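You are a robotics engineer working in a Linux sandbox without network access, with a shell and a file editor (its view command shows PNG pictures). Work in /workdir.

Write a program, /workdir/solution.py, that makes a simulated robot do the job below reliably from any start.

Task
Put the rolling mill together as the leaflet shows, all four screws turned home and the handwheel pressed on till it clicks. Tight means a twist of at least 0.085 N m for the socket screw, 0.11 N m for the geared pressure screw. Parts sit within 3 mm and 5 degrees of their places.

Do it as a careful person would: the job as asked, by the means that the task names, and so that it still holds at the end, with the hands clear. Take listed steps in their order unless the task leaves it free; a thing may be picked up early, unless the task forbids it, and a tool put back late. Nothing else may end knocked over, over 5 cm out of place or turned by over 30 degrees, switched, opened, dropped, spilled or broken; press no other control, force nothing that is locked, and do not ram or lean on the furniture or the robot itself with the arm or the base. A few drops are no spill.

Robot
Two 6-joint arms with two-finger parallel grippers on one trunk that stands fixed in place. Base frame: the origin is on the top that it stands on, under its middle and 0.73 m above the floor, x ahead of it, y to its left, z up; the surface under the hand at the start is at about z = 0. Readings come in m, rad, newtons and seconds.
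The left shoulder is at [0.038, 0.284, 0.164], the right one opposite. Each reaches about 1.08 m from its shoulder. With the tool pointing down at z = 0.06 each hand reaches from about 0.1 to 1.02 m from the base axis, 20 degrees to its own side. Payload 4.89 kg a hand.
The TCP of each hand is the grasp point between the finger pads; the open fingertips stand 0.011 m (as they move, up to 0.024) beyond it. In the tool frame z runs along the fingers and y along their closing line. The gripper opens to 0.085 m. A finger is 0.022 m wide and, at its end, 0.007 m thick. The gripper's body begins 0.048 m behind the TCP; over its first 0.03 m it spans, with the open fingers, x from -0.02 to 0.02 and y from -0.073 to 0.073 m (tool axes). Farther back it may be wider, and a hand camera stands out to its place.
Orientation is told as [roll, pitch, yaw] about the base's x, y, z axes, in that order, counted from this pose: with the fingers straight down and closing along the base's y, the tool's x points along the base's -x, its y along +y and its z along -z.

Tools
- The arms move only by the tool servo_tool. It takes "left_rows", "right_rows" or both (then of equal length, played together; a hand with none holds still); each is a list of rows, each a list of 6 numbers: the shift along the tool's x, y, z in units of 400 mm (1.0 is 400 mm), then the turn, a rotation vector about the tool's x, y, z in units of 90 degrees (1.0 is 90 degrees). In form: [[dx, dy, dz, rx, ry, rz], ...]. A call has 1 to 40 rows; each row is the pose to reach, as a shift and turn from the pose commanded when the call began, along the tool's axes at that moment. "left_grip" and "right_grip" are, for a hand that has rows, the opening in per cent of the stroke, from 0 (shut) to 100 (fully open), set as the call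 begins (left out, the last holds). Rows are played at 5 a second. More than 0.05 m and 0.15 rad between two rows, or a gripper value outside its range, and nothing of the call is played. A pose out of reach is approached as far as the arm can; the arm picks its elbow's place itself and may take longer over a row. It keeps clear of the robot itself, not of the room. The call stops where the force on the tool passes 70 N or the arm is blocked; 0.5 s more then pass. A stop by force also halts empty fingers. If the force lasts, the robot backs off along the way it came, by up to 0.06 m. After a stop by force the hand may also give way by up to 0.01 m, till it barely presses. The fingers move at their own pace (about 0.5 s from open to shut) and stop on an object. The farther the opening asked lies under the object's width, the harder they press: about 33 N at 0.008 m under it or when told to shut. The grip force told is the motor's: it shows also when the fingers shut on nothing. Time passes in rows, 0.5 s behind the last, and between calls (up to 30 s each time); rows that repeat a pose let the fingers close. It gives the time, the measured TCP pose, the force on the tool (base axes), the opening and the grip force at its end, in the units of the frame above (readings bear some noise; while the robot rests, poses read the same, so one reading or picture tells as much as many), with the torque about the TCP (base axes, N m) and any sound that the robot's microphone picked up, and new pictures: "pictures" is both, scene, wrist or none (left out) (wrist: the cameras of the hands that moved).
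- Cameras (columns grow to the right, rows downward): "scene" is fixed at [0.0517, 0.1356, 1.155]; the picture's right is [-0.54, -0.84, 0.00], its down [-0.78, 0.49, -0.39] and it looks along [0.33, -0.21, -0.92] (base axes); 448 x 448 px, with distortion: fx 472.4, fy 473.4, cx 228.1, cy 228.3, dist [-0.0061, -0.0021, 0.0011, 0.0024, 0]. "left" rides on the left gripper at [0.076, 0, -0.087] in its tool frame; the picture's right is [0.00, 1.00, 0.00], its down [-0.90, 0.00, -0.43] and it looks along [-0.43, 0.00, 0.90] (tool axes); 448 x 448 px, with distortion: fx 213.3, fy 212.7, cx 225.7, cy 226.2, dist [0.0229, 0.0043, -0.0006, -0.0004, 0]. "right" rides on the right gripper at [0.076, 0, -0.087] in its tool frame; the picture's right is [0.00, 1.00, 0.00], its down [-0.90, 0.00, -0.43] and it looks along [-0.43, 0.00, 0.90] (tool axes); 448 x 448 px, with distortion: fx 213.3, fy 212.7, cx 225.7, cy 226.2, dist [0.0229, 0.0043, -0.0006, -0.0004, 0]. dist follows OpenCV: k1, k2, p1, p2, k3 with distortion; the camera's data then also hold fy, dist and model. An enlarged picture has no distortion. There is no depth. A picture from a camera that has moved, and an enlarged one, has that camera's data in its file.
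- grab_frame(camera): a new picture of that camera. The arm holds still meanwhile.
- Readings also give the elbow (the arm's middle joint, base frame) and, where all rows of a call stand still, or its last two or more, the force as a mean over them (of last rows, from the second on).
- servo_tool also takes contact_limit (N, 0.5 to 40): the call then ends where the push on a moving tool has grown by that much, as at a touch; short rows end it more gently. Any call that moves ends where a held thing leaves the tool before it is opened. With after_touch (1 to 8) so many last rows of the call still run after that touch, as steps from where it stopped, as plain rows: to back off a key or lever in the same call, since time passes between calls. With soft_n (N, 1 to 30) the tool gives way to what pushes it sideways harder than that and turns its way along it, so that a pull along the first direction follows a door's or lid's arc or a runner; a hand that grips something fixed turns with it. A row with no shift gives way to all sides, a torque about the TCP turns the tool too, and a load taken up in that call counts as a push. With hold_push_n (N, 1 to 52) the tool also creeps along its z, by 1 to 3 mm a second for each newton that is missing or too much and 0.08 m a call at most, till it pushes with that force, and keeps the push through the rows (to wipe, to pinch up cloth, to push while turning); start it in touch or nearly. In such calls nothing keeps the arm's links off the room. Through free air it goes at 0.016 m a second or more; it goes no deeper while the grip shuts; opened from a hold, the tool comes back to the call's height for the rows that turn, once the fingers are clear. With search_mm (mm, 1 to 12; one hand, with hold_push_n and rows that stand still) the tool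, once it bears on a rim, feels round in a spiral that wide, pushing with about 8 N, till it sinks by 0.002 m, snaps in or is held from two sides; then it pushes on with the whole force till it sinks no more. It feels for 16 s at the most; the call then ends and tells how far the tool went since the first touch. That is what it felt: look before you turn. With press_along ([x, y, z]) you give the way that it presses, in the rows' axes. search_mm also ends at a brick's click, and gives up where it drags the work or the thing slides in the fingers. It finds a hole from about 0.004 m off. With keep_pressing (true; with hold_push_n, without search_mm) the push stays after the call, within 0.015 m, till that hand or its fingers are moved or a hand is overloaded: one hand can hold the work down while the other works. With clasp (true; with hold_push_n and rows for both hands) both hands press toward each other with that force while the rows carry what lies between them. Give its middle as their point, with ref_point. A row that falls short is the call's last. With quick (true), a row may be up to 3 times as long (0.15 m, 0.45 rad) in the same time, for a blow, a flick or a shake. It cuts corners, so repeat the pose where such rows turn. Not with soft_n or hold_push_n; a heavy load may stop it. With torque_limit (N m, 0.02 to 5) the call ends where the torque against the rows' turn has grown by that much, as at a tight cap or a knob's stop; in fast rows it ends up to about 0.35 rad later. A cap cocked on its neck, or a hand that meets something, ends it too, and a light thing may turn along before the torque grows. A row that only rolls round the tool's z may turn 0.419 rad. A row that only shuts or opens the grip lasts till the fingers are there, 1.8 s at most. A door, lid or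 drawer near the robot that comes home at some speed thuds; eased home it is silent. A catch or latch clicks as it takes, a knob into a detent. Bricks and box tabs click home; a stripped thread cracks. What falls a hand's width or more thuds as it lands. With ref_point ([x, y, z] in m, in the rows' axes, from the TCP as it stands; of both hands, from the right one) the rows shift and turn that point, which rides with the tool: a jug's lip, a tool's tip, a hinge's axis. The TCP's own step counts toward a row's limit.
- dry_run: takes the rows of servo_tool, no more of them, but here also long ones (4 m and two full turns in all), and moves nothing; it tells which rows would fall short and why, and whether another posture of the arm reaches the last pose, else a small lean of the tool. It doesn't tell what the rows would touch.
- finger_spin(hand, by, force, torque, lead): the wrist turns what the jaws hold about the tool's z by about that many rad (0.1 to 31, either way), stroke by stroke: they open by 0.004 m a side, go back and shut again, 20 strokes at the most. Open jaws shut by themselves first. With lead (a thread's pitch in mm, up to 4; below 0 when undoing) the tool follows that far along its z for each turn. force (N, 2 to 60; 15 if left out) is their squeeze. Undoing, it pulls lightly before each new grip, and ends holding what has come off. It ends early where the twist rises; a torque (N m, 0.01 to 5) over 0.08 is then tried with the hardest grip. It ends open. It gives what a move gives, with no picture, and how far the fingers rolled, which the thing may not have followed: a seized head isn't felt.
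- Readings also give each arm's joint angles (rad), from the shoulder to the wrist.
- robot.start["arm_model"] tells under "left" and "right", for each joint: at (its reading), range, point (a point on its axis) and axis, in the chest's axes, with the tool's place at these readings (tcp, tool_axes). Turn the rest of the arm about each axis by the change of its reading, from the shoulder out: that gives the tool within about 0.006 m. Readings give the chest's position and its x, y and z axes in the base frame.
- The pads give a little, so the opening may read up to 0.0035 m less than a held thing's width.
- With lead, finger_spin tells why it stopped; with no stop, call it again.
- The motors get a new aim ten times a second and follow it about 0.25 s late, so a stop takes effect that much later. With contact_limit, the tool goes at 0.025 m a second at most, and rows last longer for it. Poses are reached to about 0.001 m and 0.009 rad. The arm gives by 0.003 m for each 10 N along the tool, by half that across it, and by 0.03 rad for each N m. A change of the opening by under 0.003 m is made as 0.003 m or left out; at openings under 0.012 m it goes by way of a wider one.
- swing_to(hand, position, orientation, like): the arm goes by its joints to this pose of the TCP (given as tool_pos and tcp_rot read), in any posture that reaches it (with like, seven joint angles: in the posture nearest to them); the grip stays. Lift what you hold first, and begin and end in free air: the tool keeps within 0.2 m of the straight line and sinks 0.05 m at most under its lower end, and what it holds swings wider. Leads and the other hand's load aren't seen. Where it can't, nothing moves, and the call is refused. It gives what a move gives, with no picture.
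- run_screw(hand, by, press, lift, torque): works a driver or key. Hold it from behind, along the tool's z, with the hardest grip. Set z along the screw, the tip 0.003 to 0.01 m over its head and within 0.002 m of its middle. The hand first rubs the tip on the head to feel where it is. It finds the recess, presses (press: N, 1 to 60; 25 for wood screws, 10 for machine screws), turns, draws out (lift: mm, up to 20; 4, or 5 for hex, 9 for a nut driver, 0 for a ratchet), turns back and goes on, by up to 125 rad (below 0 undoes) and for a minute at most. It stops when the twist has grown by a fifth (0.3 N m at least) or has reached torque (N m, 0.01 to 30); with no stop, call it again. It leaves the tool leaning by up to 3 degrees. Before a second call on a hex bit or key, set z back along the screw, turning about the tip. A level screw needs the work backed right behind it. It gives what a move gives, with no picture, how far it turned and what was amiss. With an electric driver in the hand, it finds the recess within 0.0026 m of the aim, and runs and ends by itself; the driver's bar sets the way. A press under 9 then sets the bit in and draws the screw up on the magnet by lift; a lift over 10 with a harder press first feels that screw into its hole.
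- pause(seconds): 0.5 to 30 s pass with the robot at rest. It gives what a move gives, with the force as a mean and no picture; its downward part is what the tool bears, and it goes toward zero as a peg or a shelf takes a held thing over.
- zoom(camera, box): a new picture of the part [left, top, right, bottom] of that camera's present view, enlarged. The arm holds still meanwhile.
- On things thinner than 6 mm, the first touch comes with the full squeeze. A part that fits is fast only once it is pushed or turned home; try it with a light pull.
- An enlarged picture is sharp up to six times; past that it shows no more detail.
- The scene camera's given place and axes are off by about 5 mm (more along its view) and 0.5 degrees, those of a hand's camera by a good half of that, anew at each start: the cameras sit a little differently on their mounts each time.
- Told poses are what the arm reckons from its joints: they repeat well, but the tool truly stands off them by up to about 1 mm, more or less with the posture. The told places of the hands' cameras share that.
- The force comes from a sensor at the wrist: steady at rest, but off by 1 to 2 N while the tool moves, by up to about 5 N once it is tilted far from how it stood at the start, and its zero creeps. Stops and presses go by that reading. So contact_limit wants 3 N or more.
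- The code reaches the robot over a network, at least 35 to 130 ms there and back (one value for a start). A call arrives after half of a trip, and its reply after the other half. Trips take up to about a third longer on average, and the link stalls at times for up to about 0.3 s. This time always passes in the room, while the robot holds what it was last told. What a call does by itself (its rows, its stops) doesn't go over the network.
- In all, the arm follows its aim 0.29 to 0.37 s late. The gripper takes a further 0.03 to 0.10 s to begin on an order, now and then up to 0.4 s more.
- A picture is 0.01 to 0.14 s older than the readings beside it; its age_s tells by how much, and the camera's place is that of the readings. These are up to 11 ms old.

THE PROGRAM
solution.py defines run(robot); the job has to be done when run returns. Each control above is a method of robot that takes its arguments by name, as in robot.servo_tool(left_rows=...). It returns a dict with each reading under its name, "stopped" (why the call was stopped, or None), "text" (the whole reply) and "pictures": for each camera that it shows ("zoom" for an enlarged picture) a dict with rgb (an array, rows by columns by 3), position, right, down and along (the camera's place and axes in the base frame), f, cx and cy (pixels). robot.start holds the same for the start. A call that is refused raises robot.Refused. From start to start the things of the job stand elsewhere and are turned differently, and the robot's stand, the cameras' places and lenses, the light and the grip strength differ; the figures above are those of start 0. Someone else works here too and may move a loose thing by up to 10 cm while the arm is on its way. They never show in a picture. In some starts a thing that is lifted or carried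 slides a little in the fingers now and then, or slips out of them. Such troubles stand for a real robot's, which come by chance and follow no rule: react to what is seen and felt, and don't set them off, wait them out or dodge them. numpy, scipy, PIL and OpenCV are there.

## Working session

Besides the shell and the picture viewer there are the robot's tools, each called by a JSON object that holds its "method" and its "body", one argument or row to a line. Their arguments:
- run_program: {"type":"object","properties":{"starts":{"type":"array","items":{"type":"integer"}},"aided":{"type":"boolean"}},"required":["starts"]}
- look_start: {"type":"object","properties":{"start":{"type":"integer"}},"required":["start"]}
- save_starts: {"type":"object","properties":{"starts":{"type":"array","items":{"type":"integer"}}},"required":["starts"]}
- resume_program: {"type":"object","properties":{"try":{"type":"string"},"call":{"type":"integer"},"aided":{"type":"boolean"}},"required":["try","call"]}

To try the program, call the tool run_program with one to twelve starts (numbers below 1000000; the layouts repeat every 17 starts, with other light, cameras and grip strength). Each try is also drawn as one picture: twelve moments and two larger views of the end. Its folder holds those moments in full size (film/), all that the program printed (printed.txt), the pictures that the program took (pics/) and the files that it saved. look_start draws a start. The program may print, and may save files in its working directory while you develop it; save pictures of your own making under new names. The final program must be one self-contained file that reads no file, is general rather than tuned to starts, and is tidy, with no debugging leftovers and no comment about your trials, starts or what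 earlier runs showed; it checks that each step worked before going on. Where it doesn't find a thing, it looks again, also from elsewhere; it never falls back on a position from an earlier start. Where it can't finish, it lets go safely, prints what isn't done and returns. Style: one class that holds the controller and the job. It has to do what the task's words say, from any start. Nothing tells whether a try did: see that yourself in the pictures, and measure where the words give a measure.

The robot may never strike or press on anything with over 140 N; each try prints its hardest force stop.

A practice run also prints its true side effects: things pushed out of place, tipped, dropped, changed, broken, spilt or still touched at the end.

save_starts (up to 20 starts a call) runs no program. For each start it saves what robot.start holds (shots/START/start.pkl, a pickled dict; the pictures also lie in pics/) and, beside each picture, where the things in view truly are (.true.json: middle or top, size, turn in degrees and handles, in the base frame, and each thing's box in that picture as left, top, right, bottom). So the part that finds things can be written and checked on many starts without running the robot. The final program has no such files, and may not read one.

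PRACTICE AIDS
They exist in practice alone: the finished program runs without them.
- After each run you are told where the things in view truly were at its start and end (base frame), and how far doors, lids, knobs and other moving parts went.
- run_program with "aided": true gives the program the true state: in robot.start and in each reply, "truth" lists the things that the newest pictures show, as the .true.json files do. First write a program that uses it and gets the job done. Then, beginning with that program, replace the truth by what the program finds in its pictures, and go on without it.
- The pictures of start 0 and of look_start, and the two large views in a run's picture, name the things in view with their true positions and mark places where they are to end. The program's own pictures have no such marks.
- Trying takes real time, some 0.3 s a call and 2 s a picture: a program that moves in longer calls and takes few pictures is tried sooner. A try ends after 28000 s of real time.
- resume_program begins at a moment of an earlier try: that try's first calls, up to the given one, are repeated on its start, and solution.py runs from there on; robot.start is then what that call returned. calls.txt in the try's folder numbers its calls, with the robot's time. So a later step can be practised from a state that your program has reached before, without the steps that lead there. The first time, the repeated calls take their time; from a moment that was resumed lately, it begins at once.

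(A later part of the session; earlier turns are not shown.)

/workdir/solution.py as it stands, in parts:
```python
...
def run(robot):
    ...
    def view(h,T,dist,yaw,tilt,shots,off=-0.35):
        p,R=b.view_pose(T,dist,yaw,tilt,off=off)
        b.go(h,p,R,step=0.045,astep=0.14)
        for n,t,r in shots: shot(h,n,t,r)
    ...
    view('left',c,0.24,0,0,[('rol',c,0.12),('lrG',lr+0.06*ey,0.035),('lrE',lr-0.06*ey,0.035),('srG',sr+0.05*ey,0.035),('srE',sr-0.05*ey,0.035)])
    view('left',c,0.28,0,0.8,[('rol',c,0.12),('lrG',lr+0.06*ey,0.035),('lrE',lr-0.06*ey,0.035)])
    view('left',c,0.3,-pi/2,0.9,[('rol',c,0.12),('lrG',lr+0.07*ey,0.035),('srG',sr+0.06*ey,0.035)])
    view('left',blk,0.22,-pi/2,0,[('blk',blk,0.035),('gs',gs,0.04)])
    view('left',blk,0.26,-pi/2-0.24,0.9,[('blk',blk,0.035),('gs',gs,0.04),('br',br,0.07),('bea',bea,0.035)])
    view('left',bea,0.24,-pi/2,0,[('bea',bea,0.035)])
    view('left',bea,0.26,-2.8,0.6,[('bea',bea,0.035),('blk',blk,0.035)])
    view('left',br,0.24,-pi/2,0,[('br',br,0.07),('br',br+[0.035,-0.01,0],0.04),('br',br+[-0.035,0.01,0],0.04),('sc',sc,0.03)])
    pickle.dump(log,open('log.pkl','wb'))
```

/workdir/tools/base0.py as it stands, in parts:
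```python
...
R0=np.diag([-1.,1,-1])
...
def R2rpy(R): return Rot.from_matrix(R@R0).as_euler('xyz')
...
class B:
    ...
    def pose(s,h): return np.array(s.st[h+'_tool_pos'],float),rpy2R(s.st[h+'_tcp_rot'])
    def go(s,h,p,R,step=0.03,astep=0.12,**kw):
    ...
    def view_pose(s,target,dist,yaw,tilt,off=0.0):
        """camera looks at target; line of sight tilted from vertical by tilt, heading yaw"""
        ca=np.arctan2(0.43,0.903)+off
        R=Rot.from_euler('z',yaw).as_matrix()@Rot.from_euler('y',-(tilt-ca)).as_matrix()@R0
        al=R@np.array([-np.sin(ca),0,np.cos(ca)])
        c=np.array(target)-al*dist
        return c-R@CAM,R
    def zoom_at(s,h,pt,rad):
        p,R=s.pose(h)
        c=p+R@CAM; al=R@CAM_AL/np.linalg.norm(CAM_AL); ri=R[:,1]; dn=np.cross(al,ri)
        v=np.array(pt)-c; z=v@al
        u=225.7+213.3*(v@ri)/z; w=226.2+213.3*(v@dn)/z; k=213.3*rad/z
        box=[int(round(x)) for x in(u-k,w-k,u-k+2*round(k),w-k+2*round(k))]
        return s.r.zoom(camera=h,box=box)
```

{"method": "run_program", "body": {
  "starts": [0],
  "aided": true
}}

```text
start 0: the program crashed; ended at 23 s after 29 calls; force stops 0; side effects: none; picture: runs/004_start0/film.png
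truly, at the start (base frame, m): bronze bearing middle [0.157, -0.01, 0.009], turned -71.0 degrees; bronze bearing middle [0.642, 0.243, 0.009], turned 86.0 degrees; white nylon saddle middle [0.504, 0.103, 0.019], turned -78.0 degrees; white nylon saddle middle [0.551, 0.254, 0.019], turned 110.0 degrees; black pressure block middle [0.248, 0.007, 0.009], turned 166.0 degrees; black pressure block middle [0.476, -0.03, 0.009], turned -135.0 degrees; long roller middle [0.278, 0.149, 0.031], turned -177.0 degrees; short roller middle [0.349, 0.164, 0.031], turned -177.0 degrees; red gear guard middle [0.456, 0.237, 0.059], turned 13.0 degrees; blue bridge middle [0.197, -0.094, 0.02], turned 166.0 degrees; geared tee handle middle [0.397, -0.439, 0.027], turned -169.0 degrees; socket screw middle [0.224, -0.173, 0.004], turned -175.0 degrees; geared pressure screw middle [0.31, -0.074, 0.021], turned -76.0 degrees; geared pressure screw middle [0.491, -0.154, 0.021], turned 51.0 degrees; black handwheel middle [0.462, -0.292, 0.053], turned 1.0 degrees; yellow hex key middle [0.464, -0.438, 0.064], turned -89.0 degrees
truly, at the end (base frame, m): bronze bearing middle [0.157, -0.01, 0.009], turned -71.0 degrees; bronze bearing middle [0.642, 0.243, 0.009], turned 86.0 degrees; white nylon saddle middle [0.504, 0.103, 0.019], turned -78.0 degrees; white nylon saddle middle [0.551, 0.254, 0.019], turned 110.0 degrees; black pressure block middle [0.248, 0.007, 0.009], turned 166.0 degrees; black pressure block middle [0.476, -0.03, 0.009], turned -135.0 degrees; long roller middle [0.278, 0.149, 0.031], turned -177.0 degrees; short roller middle [0.349, 0.164, 0.031], turned -177.0 degrees; red gear guard middle [0.456, 0.237, 0.059], turned 13.0 degrees; blue bridge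 middle [0.197, -0.094, 0.02], turned 166.0 degrees; geared tee handle middle [0.397, -0.439, 0.027], turned -169.0 degrees; socket screw middle [0.224, -0.173, 0.004], turned -175.0 degrees; geared pressure screw middle [0.31, -0.074, 0.021], turned -76.0 degrees; geared pressure screw middle [0.491, -0.154, 0.021], turned 51.0 degrees; black handwheel middle [0.462, -0.292, 0.053], turned 1.0 degrees; roller rest middle [0.313, 0.151, 0.016], turned -87.0 degrees
Traceback (most recent call last):
  File "solution.py", line 26, in run
    view('left',sad,0.26,0.2,0.8,[('sad',sad,0.035),('gg',gg,0.08)])
    ~~~~^^^^^^^^^^^^^^^^^^^^^^^^^^^^^^^^^^^^^^^^^^^^^^^^^^^^^^^^^^^^
  File "solution.py", line 12, in view
    for n,t,r in shots: shot(h,n,t,r)
                        ~~~~^^^^^^^^^
  File "solution.py", line 7, in shot
    r=b.zoom_at(h,T,rad); p=r['pictures']['zoom']
  File "/workdir/tools/base0.py", line 40, in zoom_at
    return s.r.zoom(camera=h,box=box)
           ~~~~~~~~^^^^^^^^^^^^^^^^^^
Refused: 452 is not a number from 0 to 448
```

```bash
cd /workdir; python3 - <<'E'
s=open('tools/base0.py').read()
s=s.replace("""        box=[int(round(x)) for x in(u-k,w-k,u-k+2*round(k),w-k+2*round(k))]
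""","""        k=int(min(224,max(20,round(k)))); u=int(np.clip(round(u),k,448-k)); w=int(np.clip(round(w),k,448-k))
        box=[u-k,w-k,u+k,w+k]
""")
open('tools/base0.py','w').write(s)
s=open('solution.py').read()
s=s.replace("    pickle.dump(log,open('log.pkl','wb'))\n","""    pickle.dump(log,open('log.pkl','wb'))
    b.go('left',[0.4,0.3,0.3],R0)
    tee=np.array([0.397,-0.439,0.027]); hw=np.array([0.462,-0.292,0.053]); hk=np.array([0.464,-0.438,0.064]); s2=np.array([0.389,-0.324,0.01]); bd=np.array([0.38,-0.34,0.0])
    view('right',bd,0.35,0,0,[('board',bd,0.2)])
    view('right',tee,0.26,0,0,[('tee',tee,0.045),('hk',hk+[0,0,0.05],0.05),('s2',s2,0.03)])
    view('right',tee,0.26,pi/2,0.7,[('tee',tee,0.045),('hk',hk,0.08),('hw',hw,0.06),('s2',s2,0.03)])
    view('right',hw,0.28,pi/2,0.9,[('hw',hw,0.06),('hw',hw,0.03)])
    view('right',hw,0.25,0,0,[('hw',hw,0.06)])
    view('right',hw,0.28,-pi/2,0.8,[('hw',hw,0.06),('hw',hw,0.03),('hk',hk,0.08),('tee',tee,0.045)])
    L=np.array([0.6,-0.1,0.12])
    p,R=b.view_pose(L,0.36,0,0.95,off=-0.35)
    b.go('right',p+[0,0,0.02],R); b.go('right',p,R)
    r=robot.grab_frame(camera='right'); log.append(dict(name='leaf',h='right',pic=r['pictures']['right'],pose=b.pose('right')))
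    for j in range(3):
        for i in range(5):
            l=95+i*50; t=70+j*50
            r=robot.zoom(camera='right',box=[l,t,l+70,t+70]); log.append(dict(name='leaf',h='right',pic=r['pictures']['zoom'],pose=b.pose('right')))
    pickle.dump(log,open('log.pkl','wb'))
""")
open('solution.py','w').write(s)
E
```

```text
(no output)
```

{"method": "run_program", "body": {
  "starts": [0],
  "aided": true
}}

```text
start 0: the program ran to its end; ended at 82 s after 107 calls; force stops 0; side effects: none; picture: runs/005_start0/film.png
truly, at the start (base frame, m): bronze bearing middle [0.157, -0.01, 0.009], turned -71.0 degrees; bronze bearing middle [0.642, 0.243, 0.009], turned 86.0 degrees; white nylon saddle middle [0.504, 0.103, 0.019], turned -78.0 degrees; white nylon saddle middle [0.551, 0.254, 0.019], turned 110.0 degrees; black pressure block middle [0.248, 0.007, 0.009], turned 166.0 degrees; black pressure block middle [0.476, -0.03, 0.009], turned -135.0 degrees; long roller middle [0.278, 0.149, 0.031], turned -177.0 degrees; short roller middle [0.349, 0.164, 0.031], turned -177.0 degrees; red gear guard middle [0.456, 0.237, 0.059], turned 13.0 degrees; blue bridge middle [0.197, -0.094, 0.02], turned 166.0 degrees; geared tee handle middle [0.397, -0.439, 0.027], turned -169.0 degrees; socket screw middle [0.224, -0.173, 0.004], turned -175.0 degrees; geared pressure screw middle [0.31, -0.074, 0.021], turned -76.0 degrees; geared pressure screw middle [0.491, -0.154, 0.021], turned 51.0 degrees; black handwheel middle [0.462, -0.292, 0.053], turned 1.0 degrees; yellow hex key middle [0.464, -0.438, 0.064], turned -89.0 degrees
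truly, at the end (base frame, m): bronze bearing middle [0.157, -0.01, 0.009], turned -71.0 degrees; bronze bearing middle [0.642, 0.243, 0.009], turned 86.0 degrees; white nylon saddle middle [0.504, 0.103, 0.019], turned -78.0 degrees; white nylon saddle middle [0.551, 0.254, 0.019], turned 110.0 degrees; black pressure block middle [0.248, 0.007, 0.009], turned 166.0 degrees; black pressure block middle [0.476, -0.03, 0.009], turned -135.0 degrees; long roller middle [0.278, 0.149, 0.031], turned -177.0 degrees; short roller middle [0.349, 0.164, 0.031], turned -177.0 degrees; red gear guard middle [0.456, 0.237, 0.059], turned 13.0 degrees; blue bridge middle [0.197, -0.094, 0.02], turned 166.0 degrees; socket screw middle [0.224, -0.173, 0.004], turned -175.0 degrees; geared pressure screw middle [0.31, -0.074, 0.021], turned -76.0 degrees; geared pressure screw middle [0.491, -0.154, 0.021], turned 51.0 degrees; black handwheel middle [0.462, -0.292, 0.053], turned 1.0 degrees; scrap tray middle [0.308, 0.342, 0.012], turned -90.0 degrees; silver petal ring middle [0.298, 0.48, 0.074], turned -67.0 degrees
```

```bash
cd /workdir; cat > tools/showlog.py <<'E'
import pickle,sys,numpy as np,cv2
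from PIL import Image
def show(log,idx,out,cols=4,scale=1):
    ims=[]
    for i in idx:
        im=log[i]['pic']['rgb'].copy()
        if scale!=1: im=cv2.resize(im,None,fx=scale,fy=scale,interpolation=cv2.INTER_CUBIC)
        cv2.putText(im,f"{i} {log[i]['name']}",(4,16),0,0.55,(255,0,255),1,cv2.LINE_AA); ims.append(im)
    while len(ims)%cols: ims.append(np.zeros_like(ims[0]))
    Image.fromarray(np.vstack([np.hstack(ims[k:k+cols]) for k in range(0,len(ims),cols)])).save(out)
if __name__=='__main__':
    log=pickle.load(open(sys.argv[1],'rb'))
    show(log,eval(sys.argv[2]),sys.argv[3],int(sys.argv[4]) if len(sys.argv)>4 else 4,float(sys.argv[5]) if len(sys.argv)>5 else 1)
E
python3 -c "
import pickle
l=pickle.load(open('runs/005_start0/log.pkl','rb'));print([(i,e['name']) for i,e in enumerate(l)])"
python3 tools/showlog.py runs/005_start0/log.pkl "range(0,16)" v/a.png;python3 tools/showlog.py runs/005_start0/log.pkl "range(16,32)" v/b.png;python3 tools/showlog.py runs/005_start0/log.pkl "range(32,48)" v/c.png;python3 tools/showlog.py runs/005_start0/log.pkl "range(48,64)" v/d.png
```

```text
[(0, 'frame'), (1, 'frameL'), (2, 'frameR'), (3, 'frame'), (4, 'frameL'), (5, 'frameR'), (6, 'frame'), (7, 'frameL'), (8, 'frameLb'), (9, 'frame'), (10, 'frameL'), (11, 'frameR'), (12, 'gs'), (13, 'frame'), (14, 'frameL'), (15, 'frameR'), (16, 'gs'), (17, 'sad'), (18, 'sad'), (19, 'sad'), (20, 'gg'), (21, 'gg'), (22, 'gg'), (23, 'gg'), (24, 'rol'), (25, 'lrG'), (26, 'lrE'), (27, 'srG'), (28, 'srE'), (29, 'rol'), (30, 'lrG'), (31, 'lrE'), (32, 'rol'), (33, 'lrG'), (34, 'srG'), (35, 'blk'), (36, 'gs'), (37, 'blk'), (38, 'gs'), (39, 'br'), (40, 'bea'), (41, 'bea'), (42, 'bea'), (43, 'blk'), (44, 'br'), (45, 'br'), (46, 'br'), (47, 'sc'), (48, 'board'), (49, 'tee'), (50, 'hk'), (51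, 's2'), (52, 'tee'), (53, 'hk'), (54, 'hw'), (55, 's2'), (56, 'hw'), (57, 'hw'), (58, 'hw'), (59, 'hw'), (60, 'hw'), (61, 'hk'), (62, 'tee'), (63, 'leaf'), (64, 'leaf'), (65, 'leaf'), (66, 'leaf'), (67, 'leaf'), (68, 'leaf'), (69, 'leaf'), (70, 'leaf'), (71, 'leaf'), (72, 'leaf'), (73, 'leaf'), (74, 'leaf'), (75, 'leaf'), (76, 'leaf'), (77, 'leaf'), (78, 'leaf')]
```

View /workdir/v/a.png

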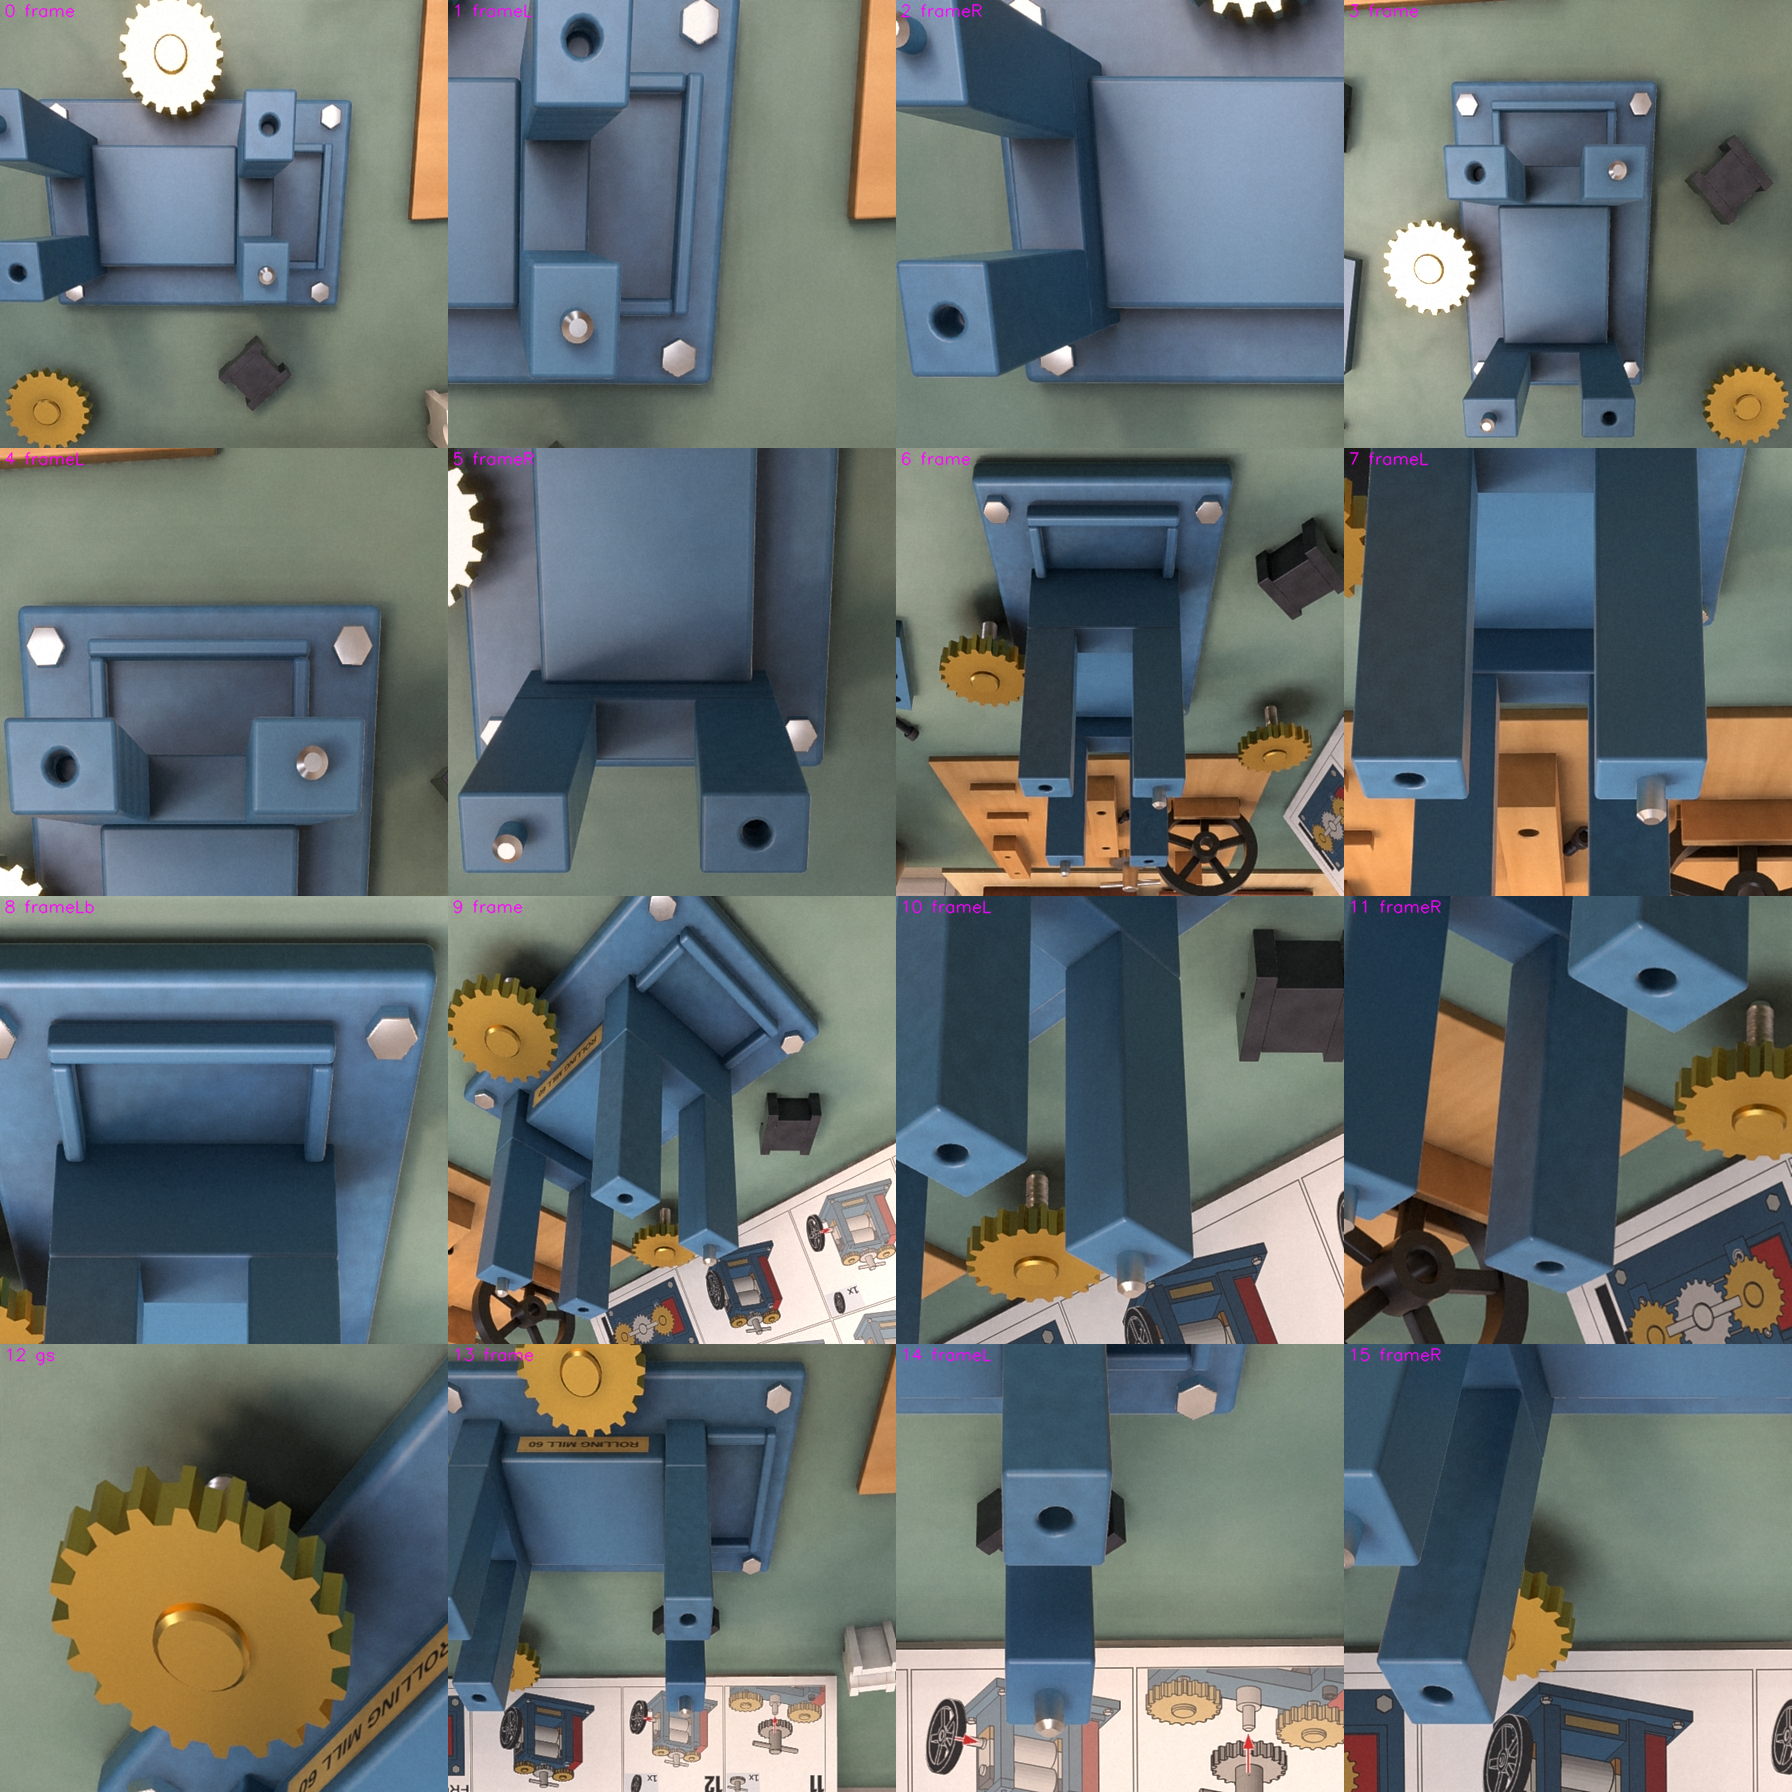

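View /workdir/v/b.png

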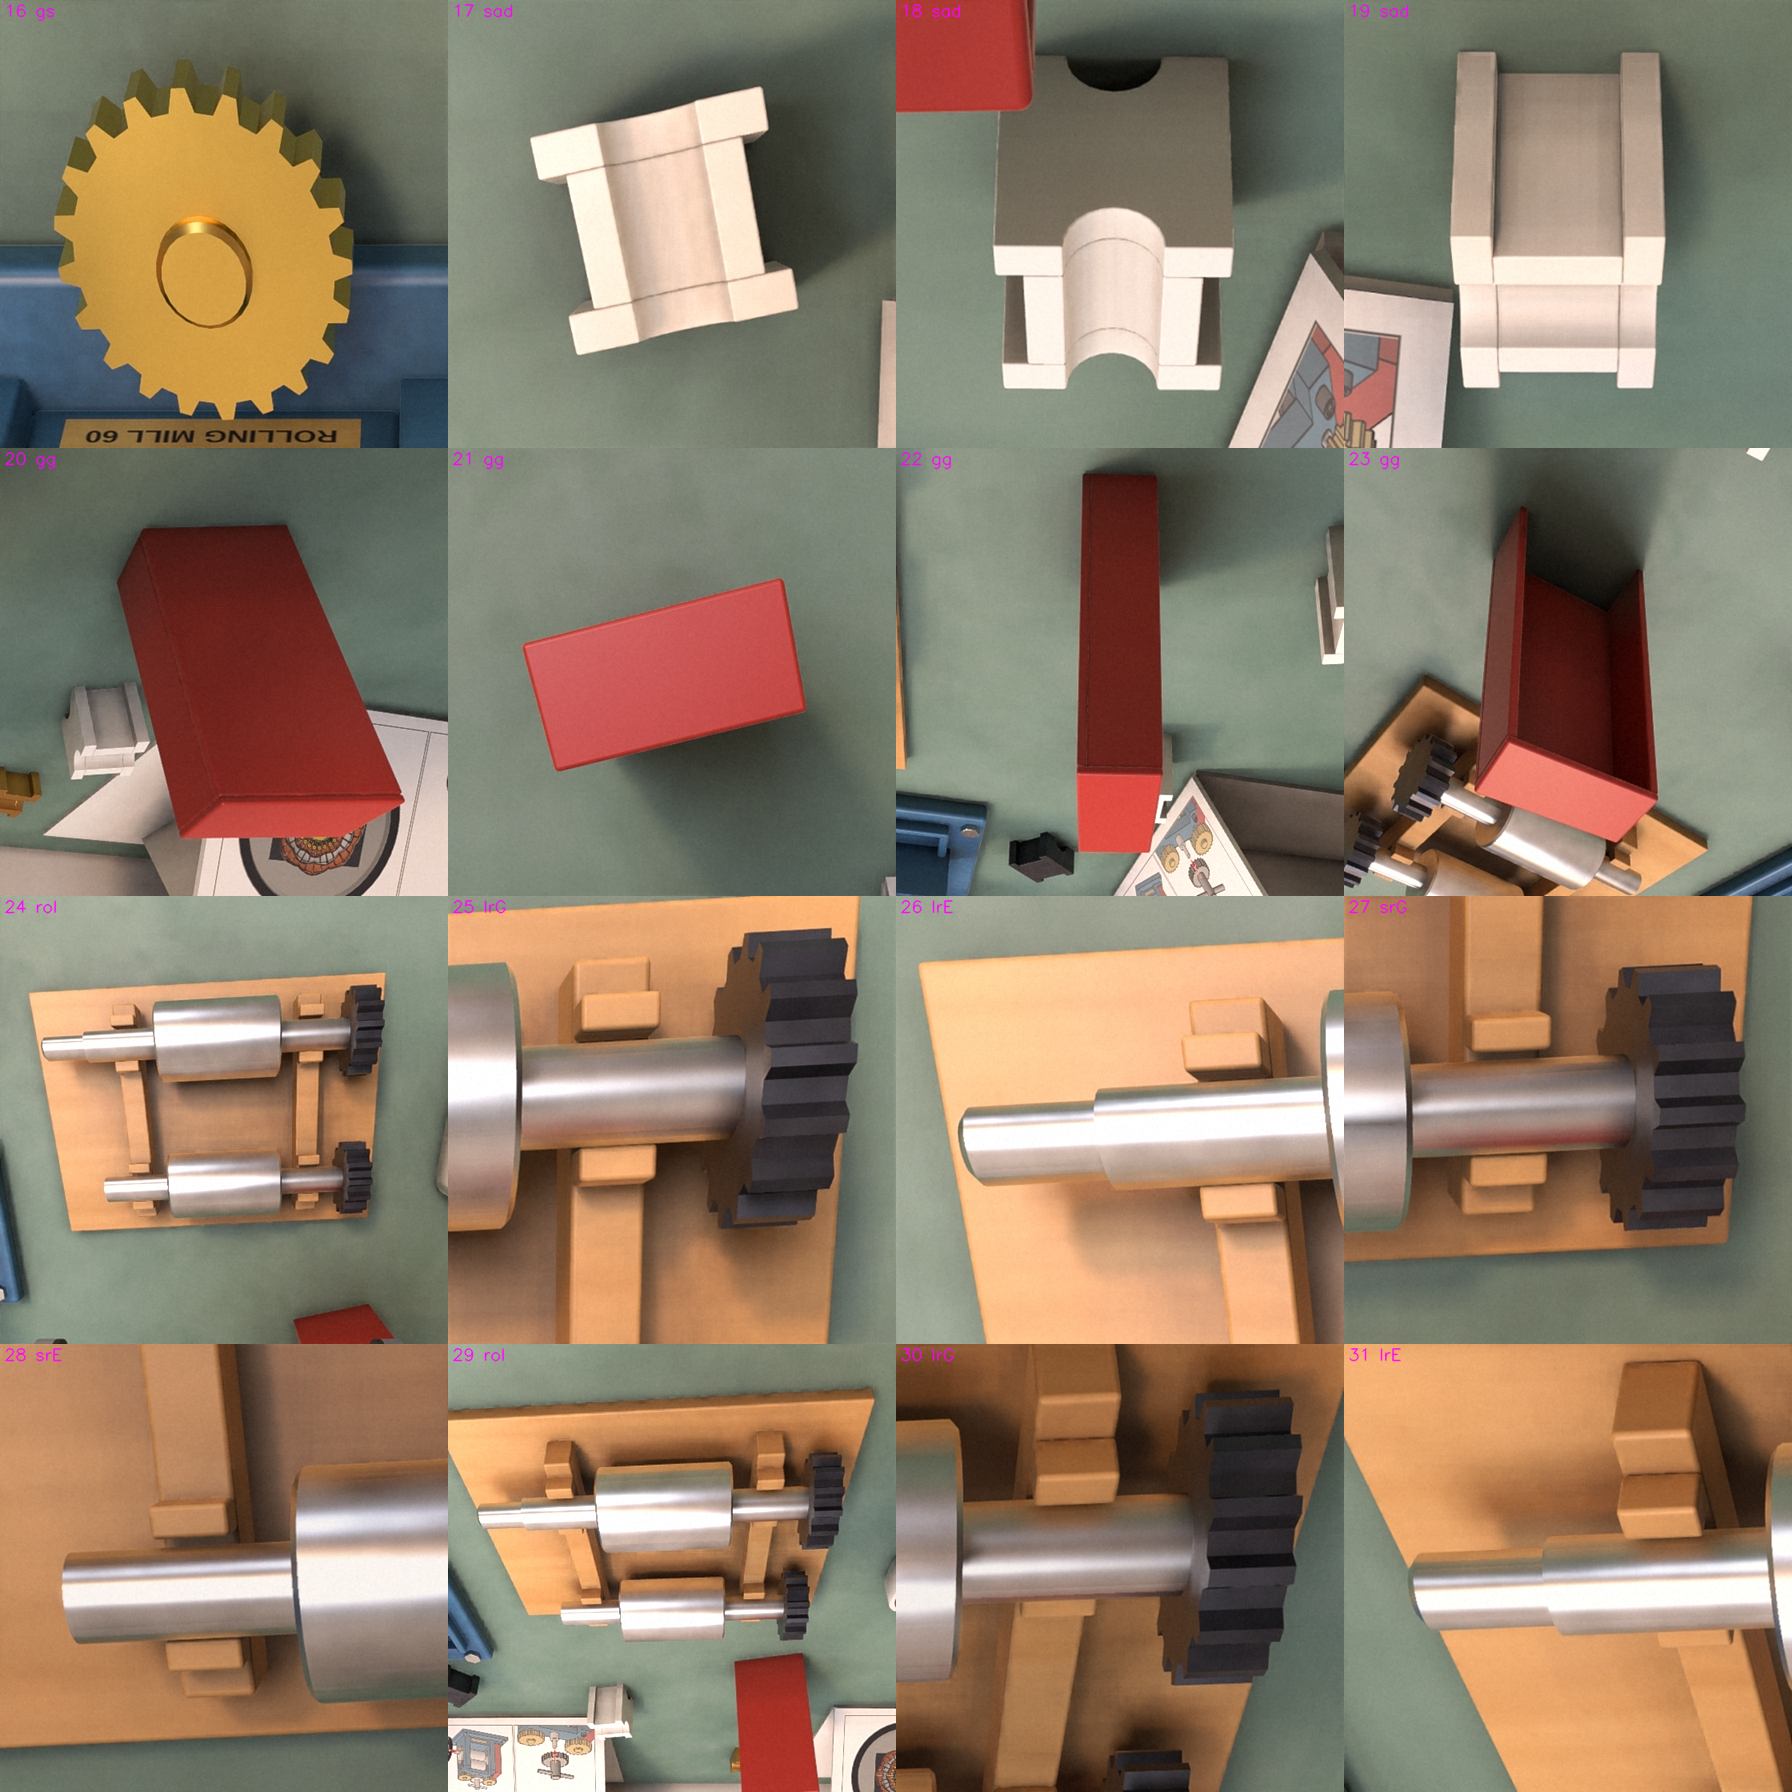

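View /workdir/v/c.png

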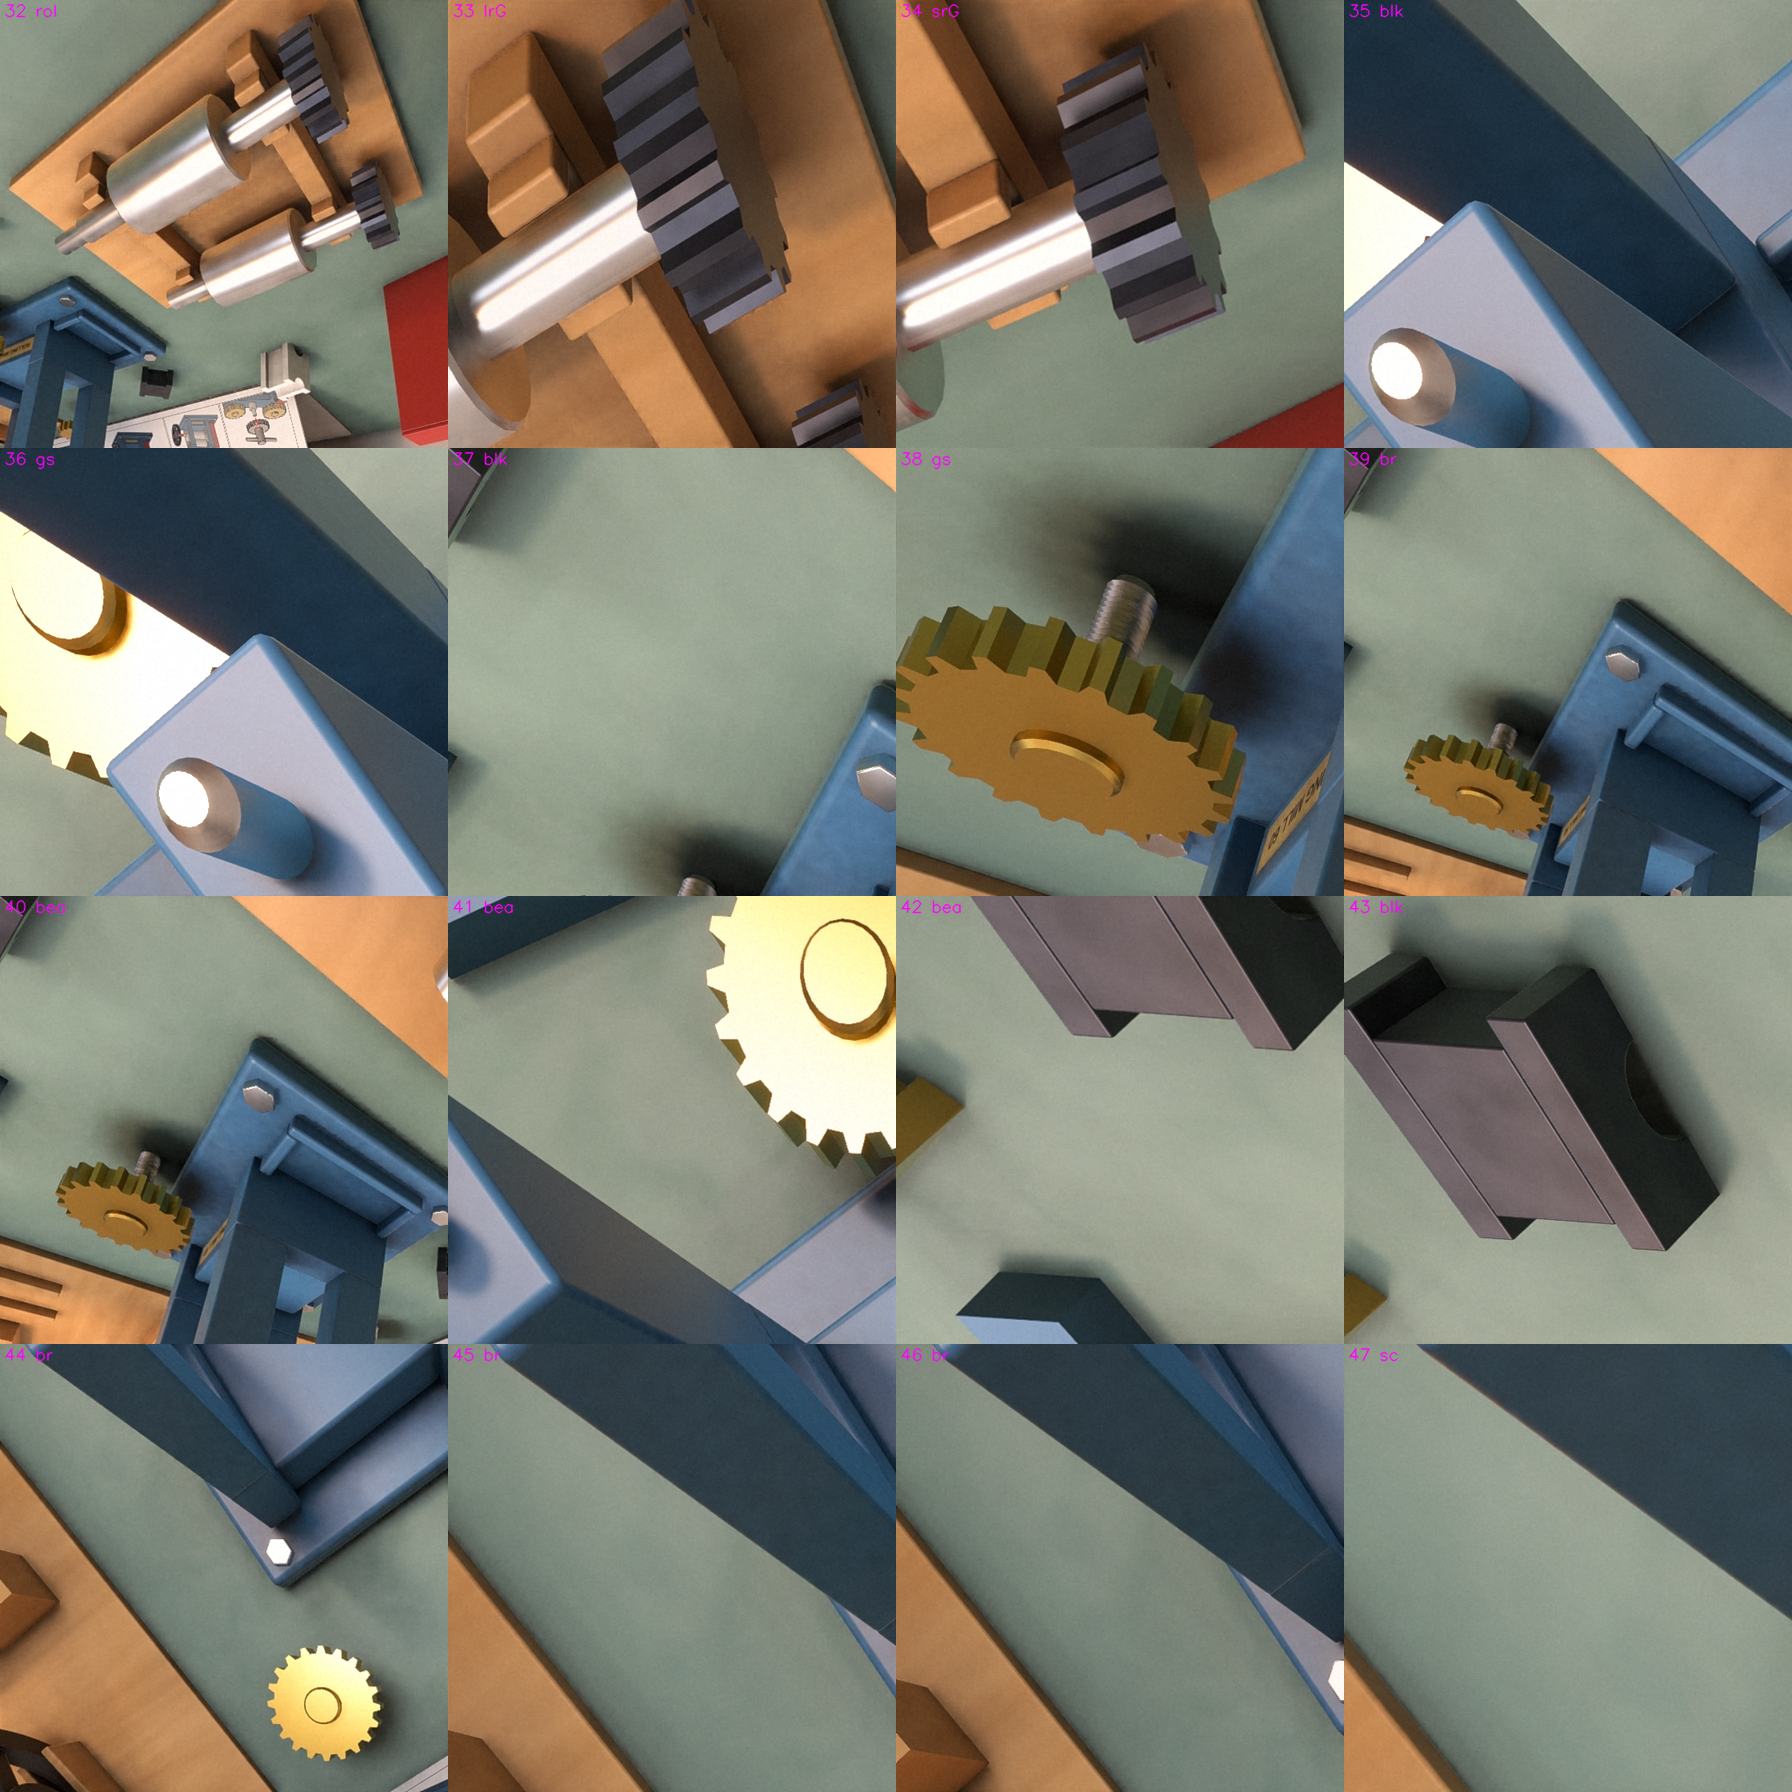

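View /workdir/v/d.png

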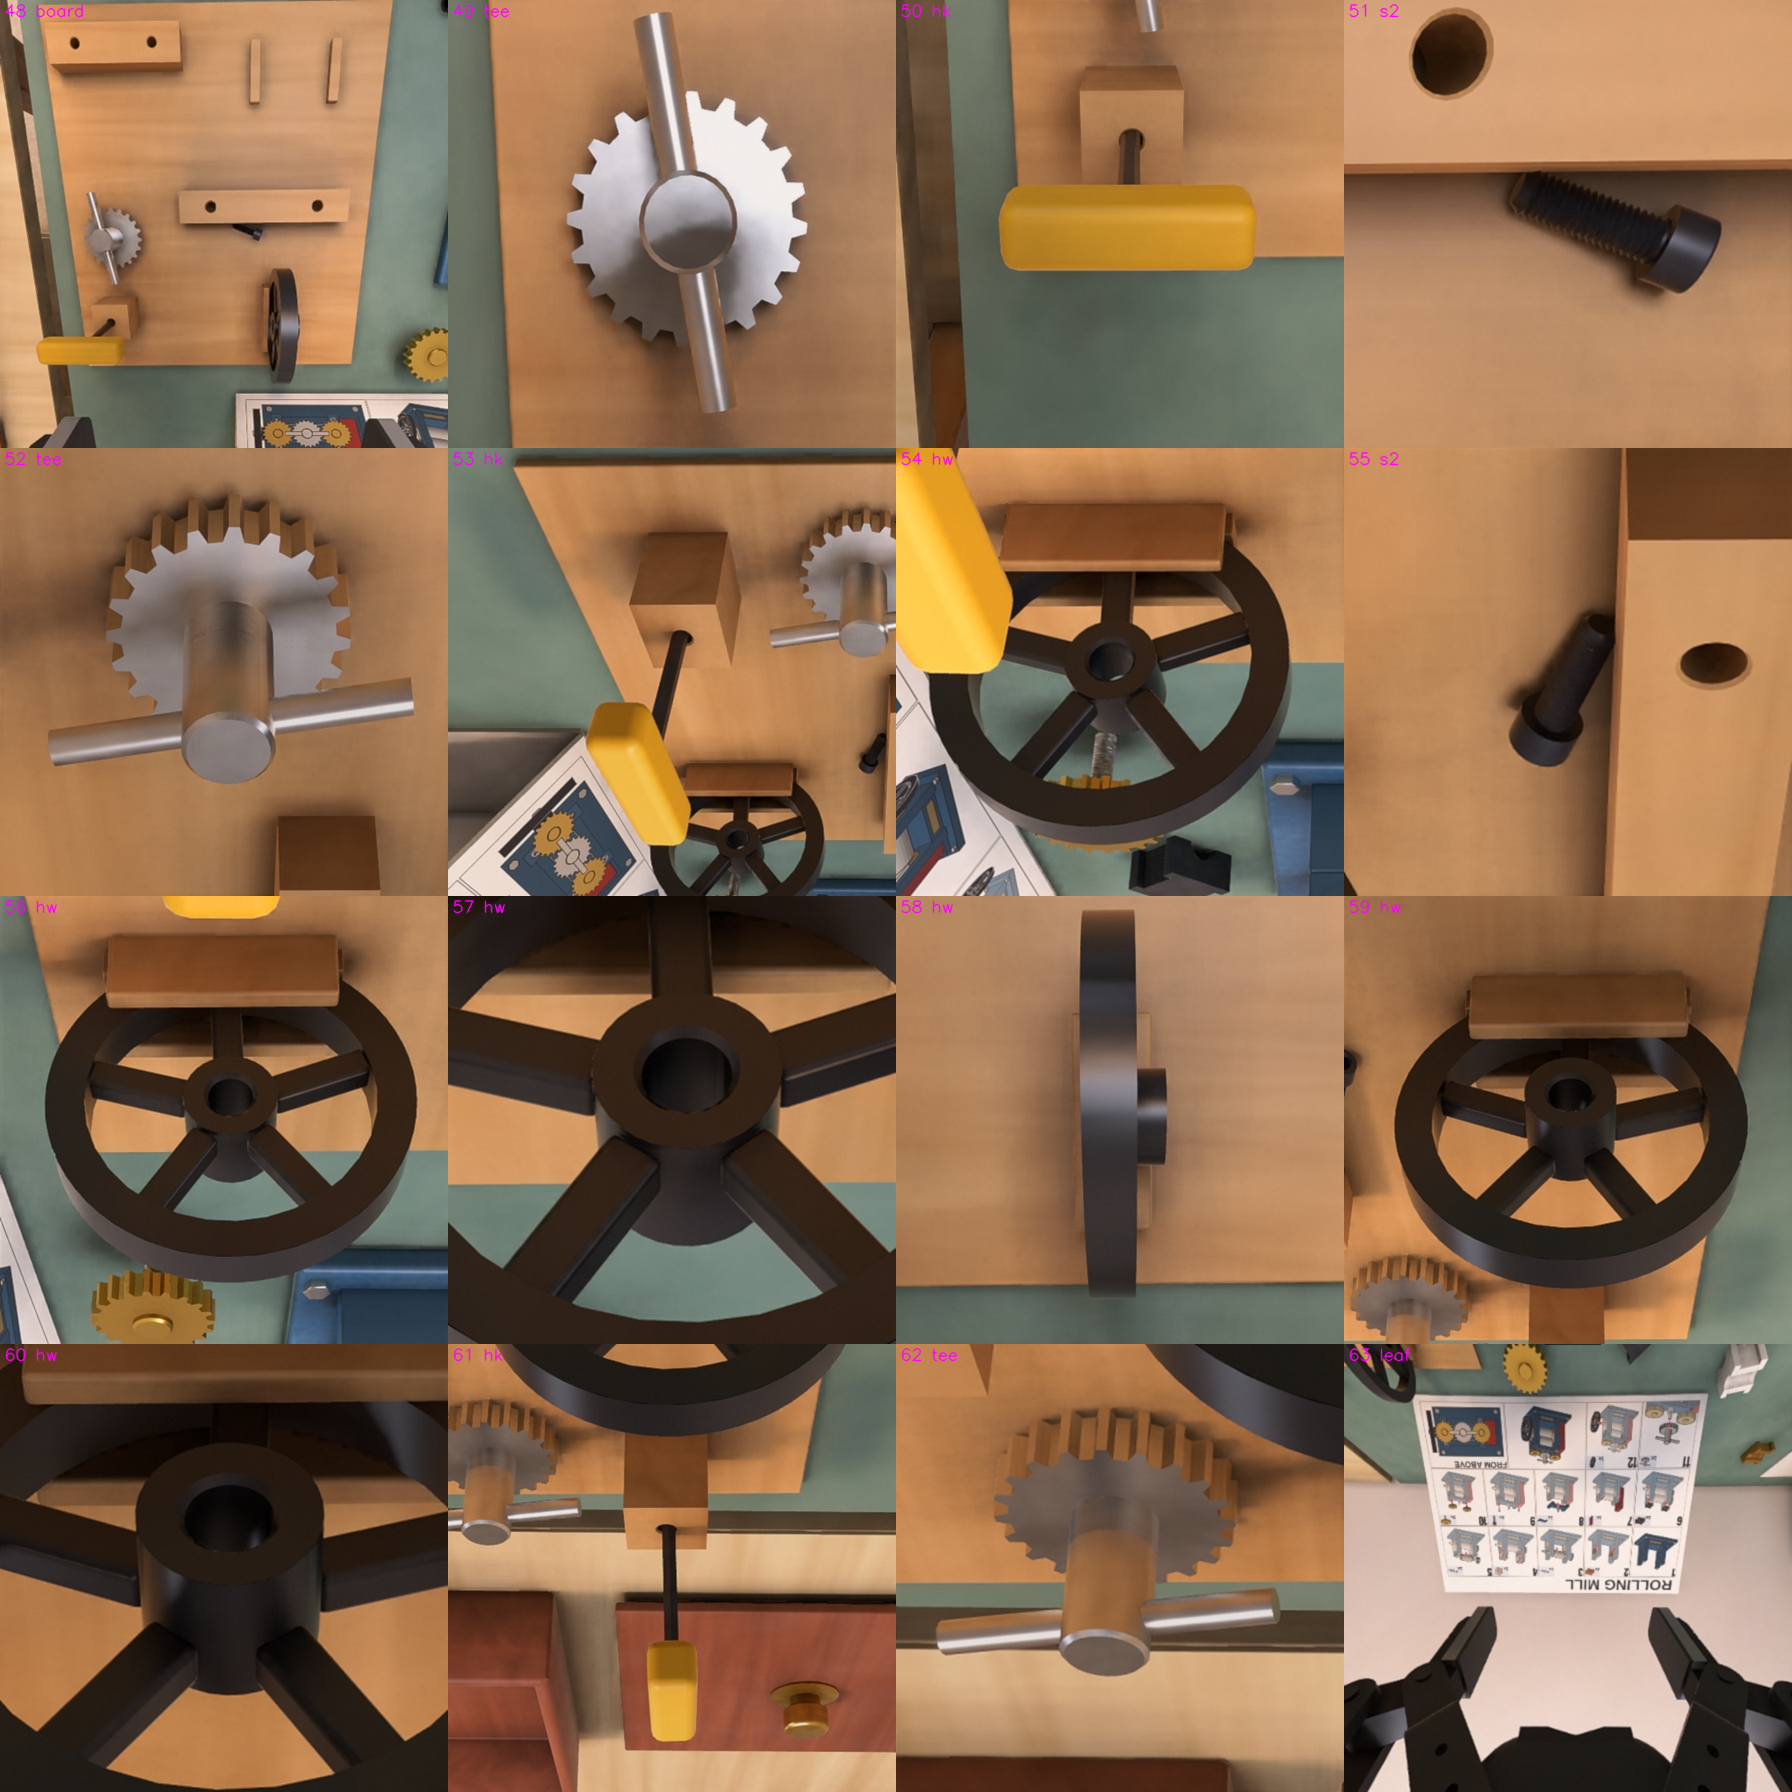

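```bash
cd /workdir; python3 - <<'E'
import pickle,sys,numpy as np
sys.path.insert(0,'tools')
from base0 import *
from PIL import Image
l=pickle.load(open('runs/005_start0/log.pkl','rb'))
for i in (29,32,35,37,41,42,44): print(i,l[i]['pose'][0],R2rpy(l[i]['pose'][1]).round(3),l[i]['q'])
b=B.__new__(B); c=np.array([0.3135,0.1565,0.031]); p,R=b.view_pose(c,0.3,-np.pi/2,0.9,off=-0.35); print(p,R2rpy(R))
ims=[l[i]['pic']['rgb'] for i in range(64,79)]
M=np.vstack([np.hstack(ims[k:k+5][1:5]) for k in (0,5,10)])[::-1,::-1]
Image.fromarray(M).save('v/a.png')
E
```

```text
29 [0.2266 0.1567 0.2094] [-0.005 -0.709  0.002] [1.0, -0.524, 0.0, 2.574, 2.485, 2.149, 0.869]
32 [0.2576 0.1988 0.2097] [-0.023 -0.741 -0.539] [-0.024, -1.312, 0.0, 2.742, 2.077, 1.18, -0.44]
35 [ 0.5028 -0.033   0.1121] [-0.021  0.166 -0.558] [0.574, 0.503, 0.0, 1.513, 1.852, 1.548, 0.016]
37 [0.3859 0.0649 0.152 ] [-0.049 -0.745 -0.761] [0.389, -0.024, 0.0, 2.566, 3.238, 1.274, -0.283]
41 [ 0.4705 -0.1194  0.1329] [-0.021  0.162 -0.56 ] [0.705, 0.578, 0.0, 1.339, 1.759, 1.527, 0.143]
42 [ 0.4233 -0.0472  0.1666] [-0.075 -0.499 -1.75 ] [0.473, 0.209, 0.0, 1.923, 2.21, 1.072, -1.276]
44 [ 0.5626 -0.1297  0.1381] [-0.021  0.159 -0.56 ] [0.639, 0.742, 0.0, 1.045, 1.632, 1.538, 0.079]
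[0.3135     0.27610617 0.21203246] [ 1.11022302e-16 -8.05580790e-01 -1.57079633e+00]
```

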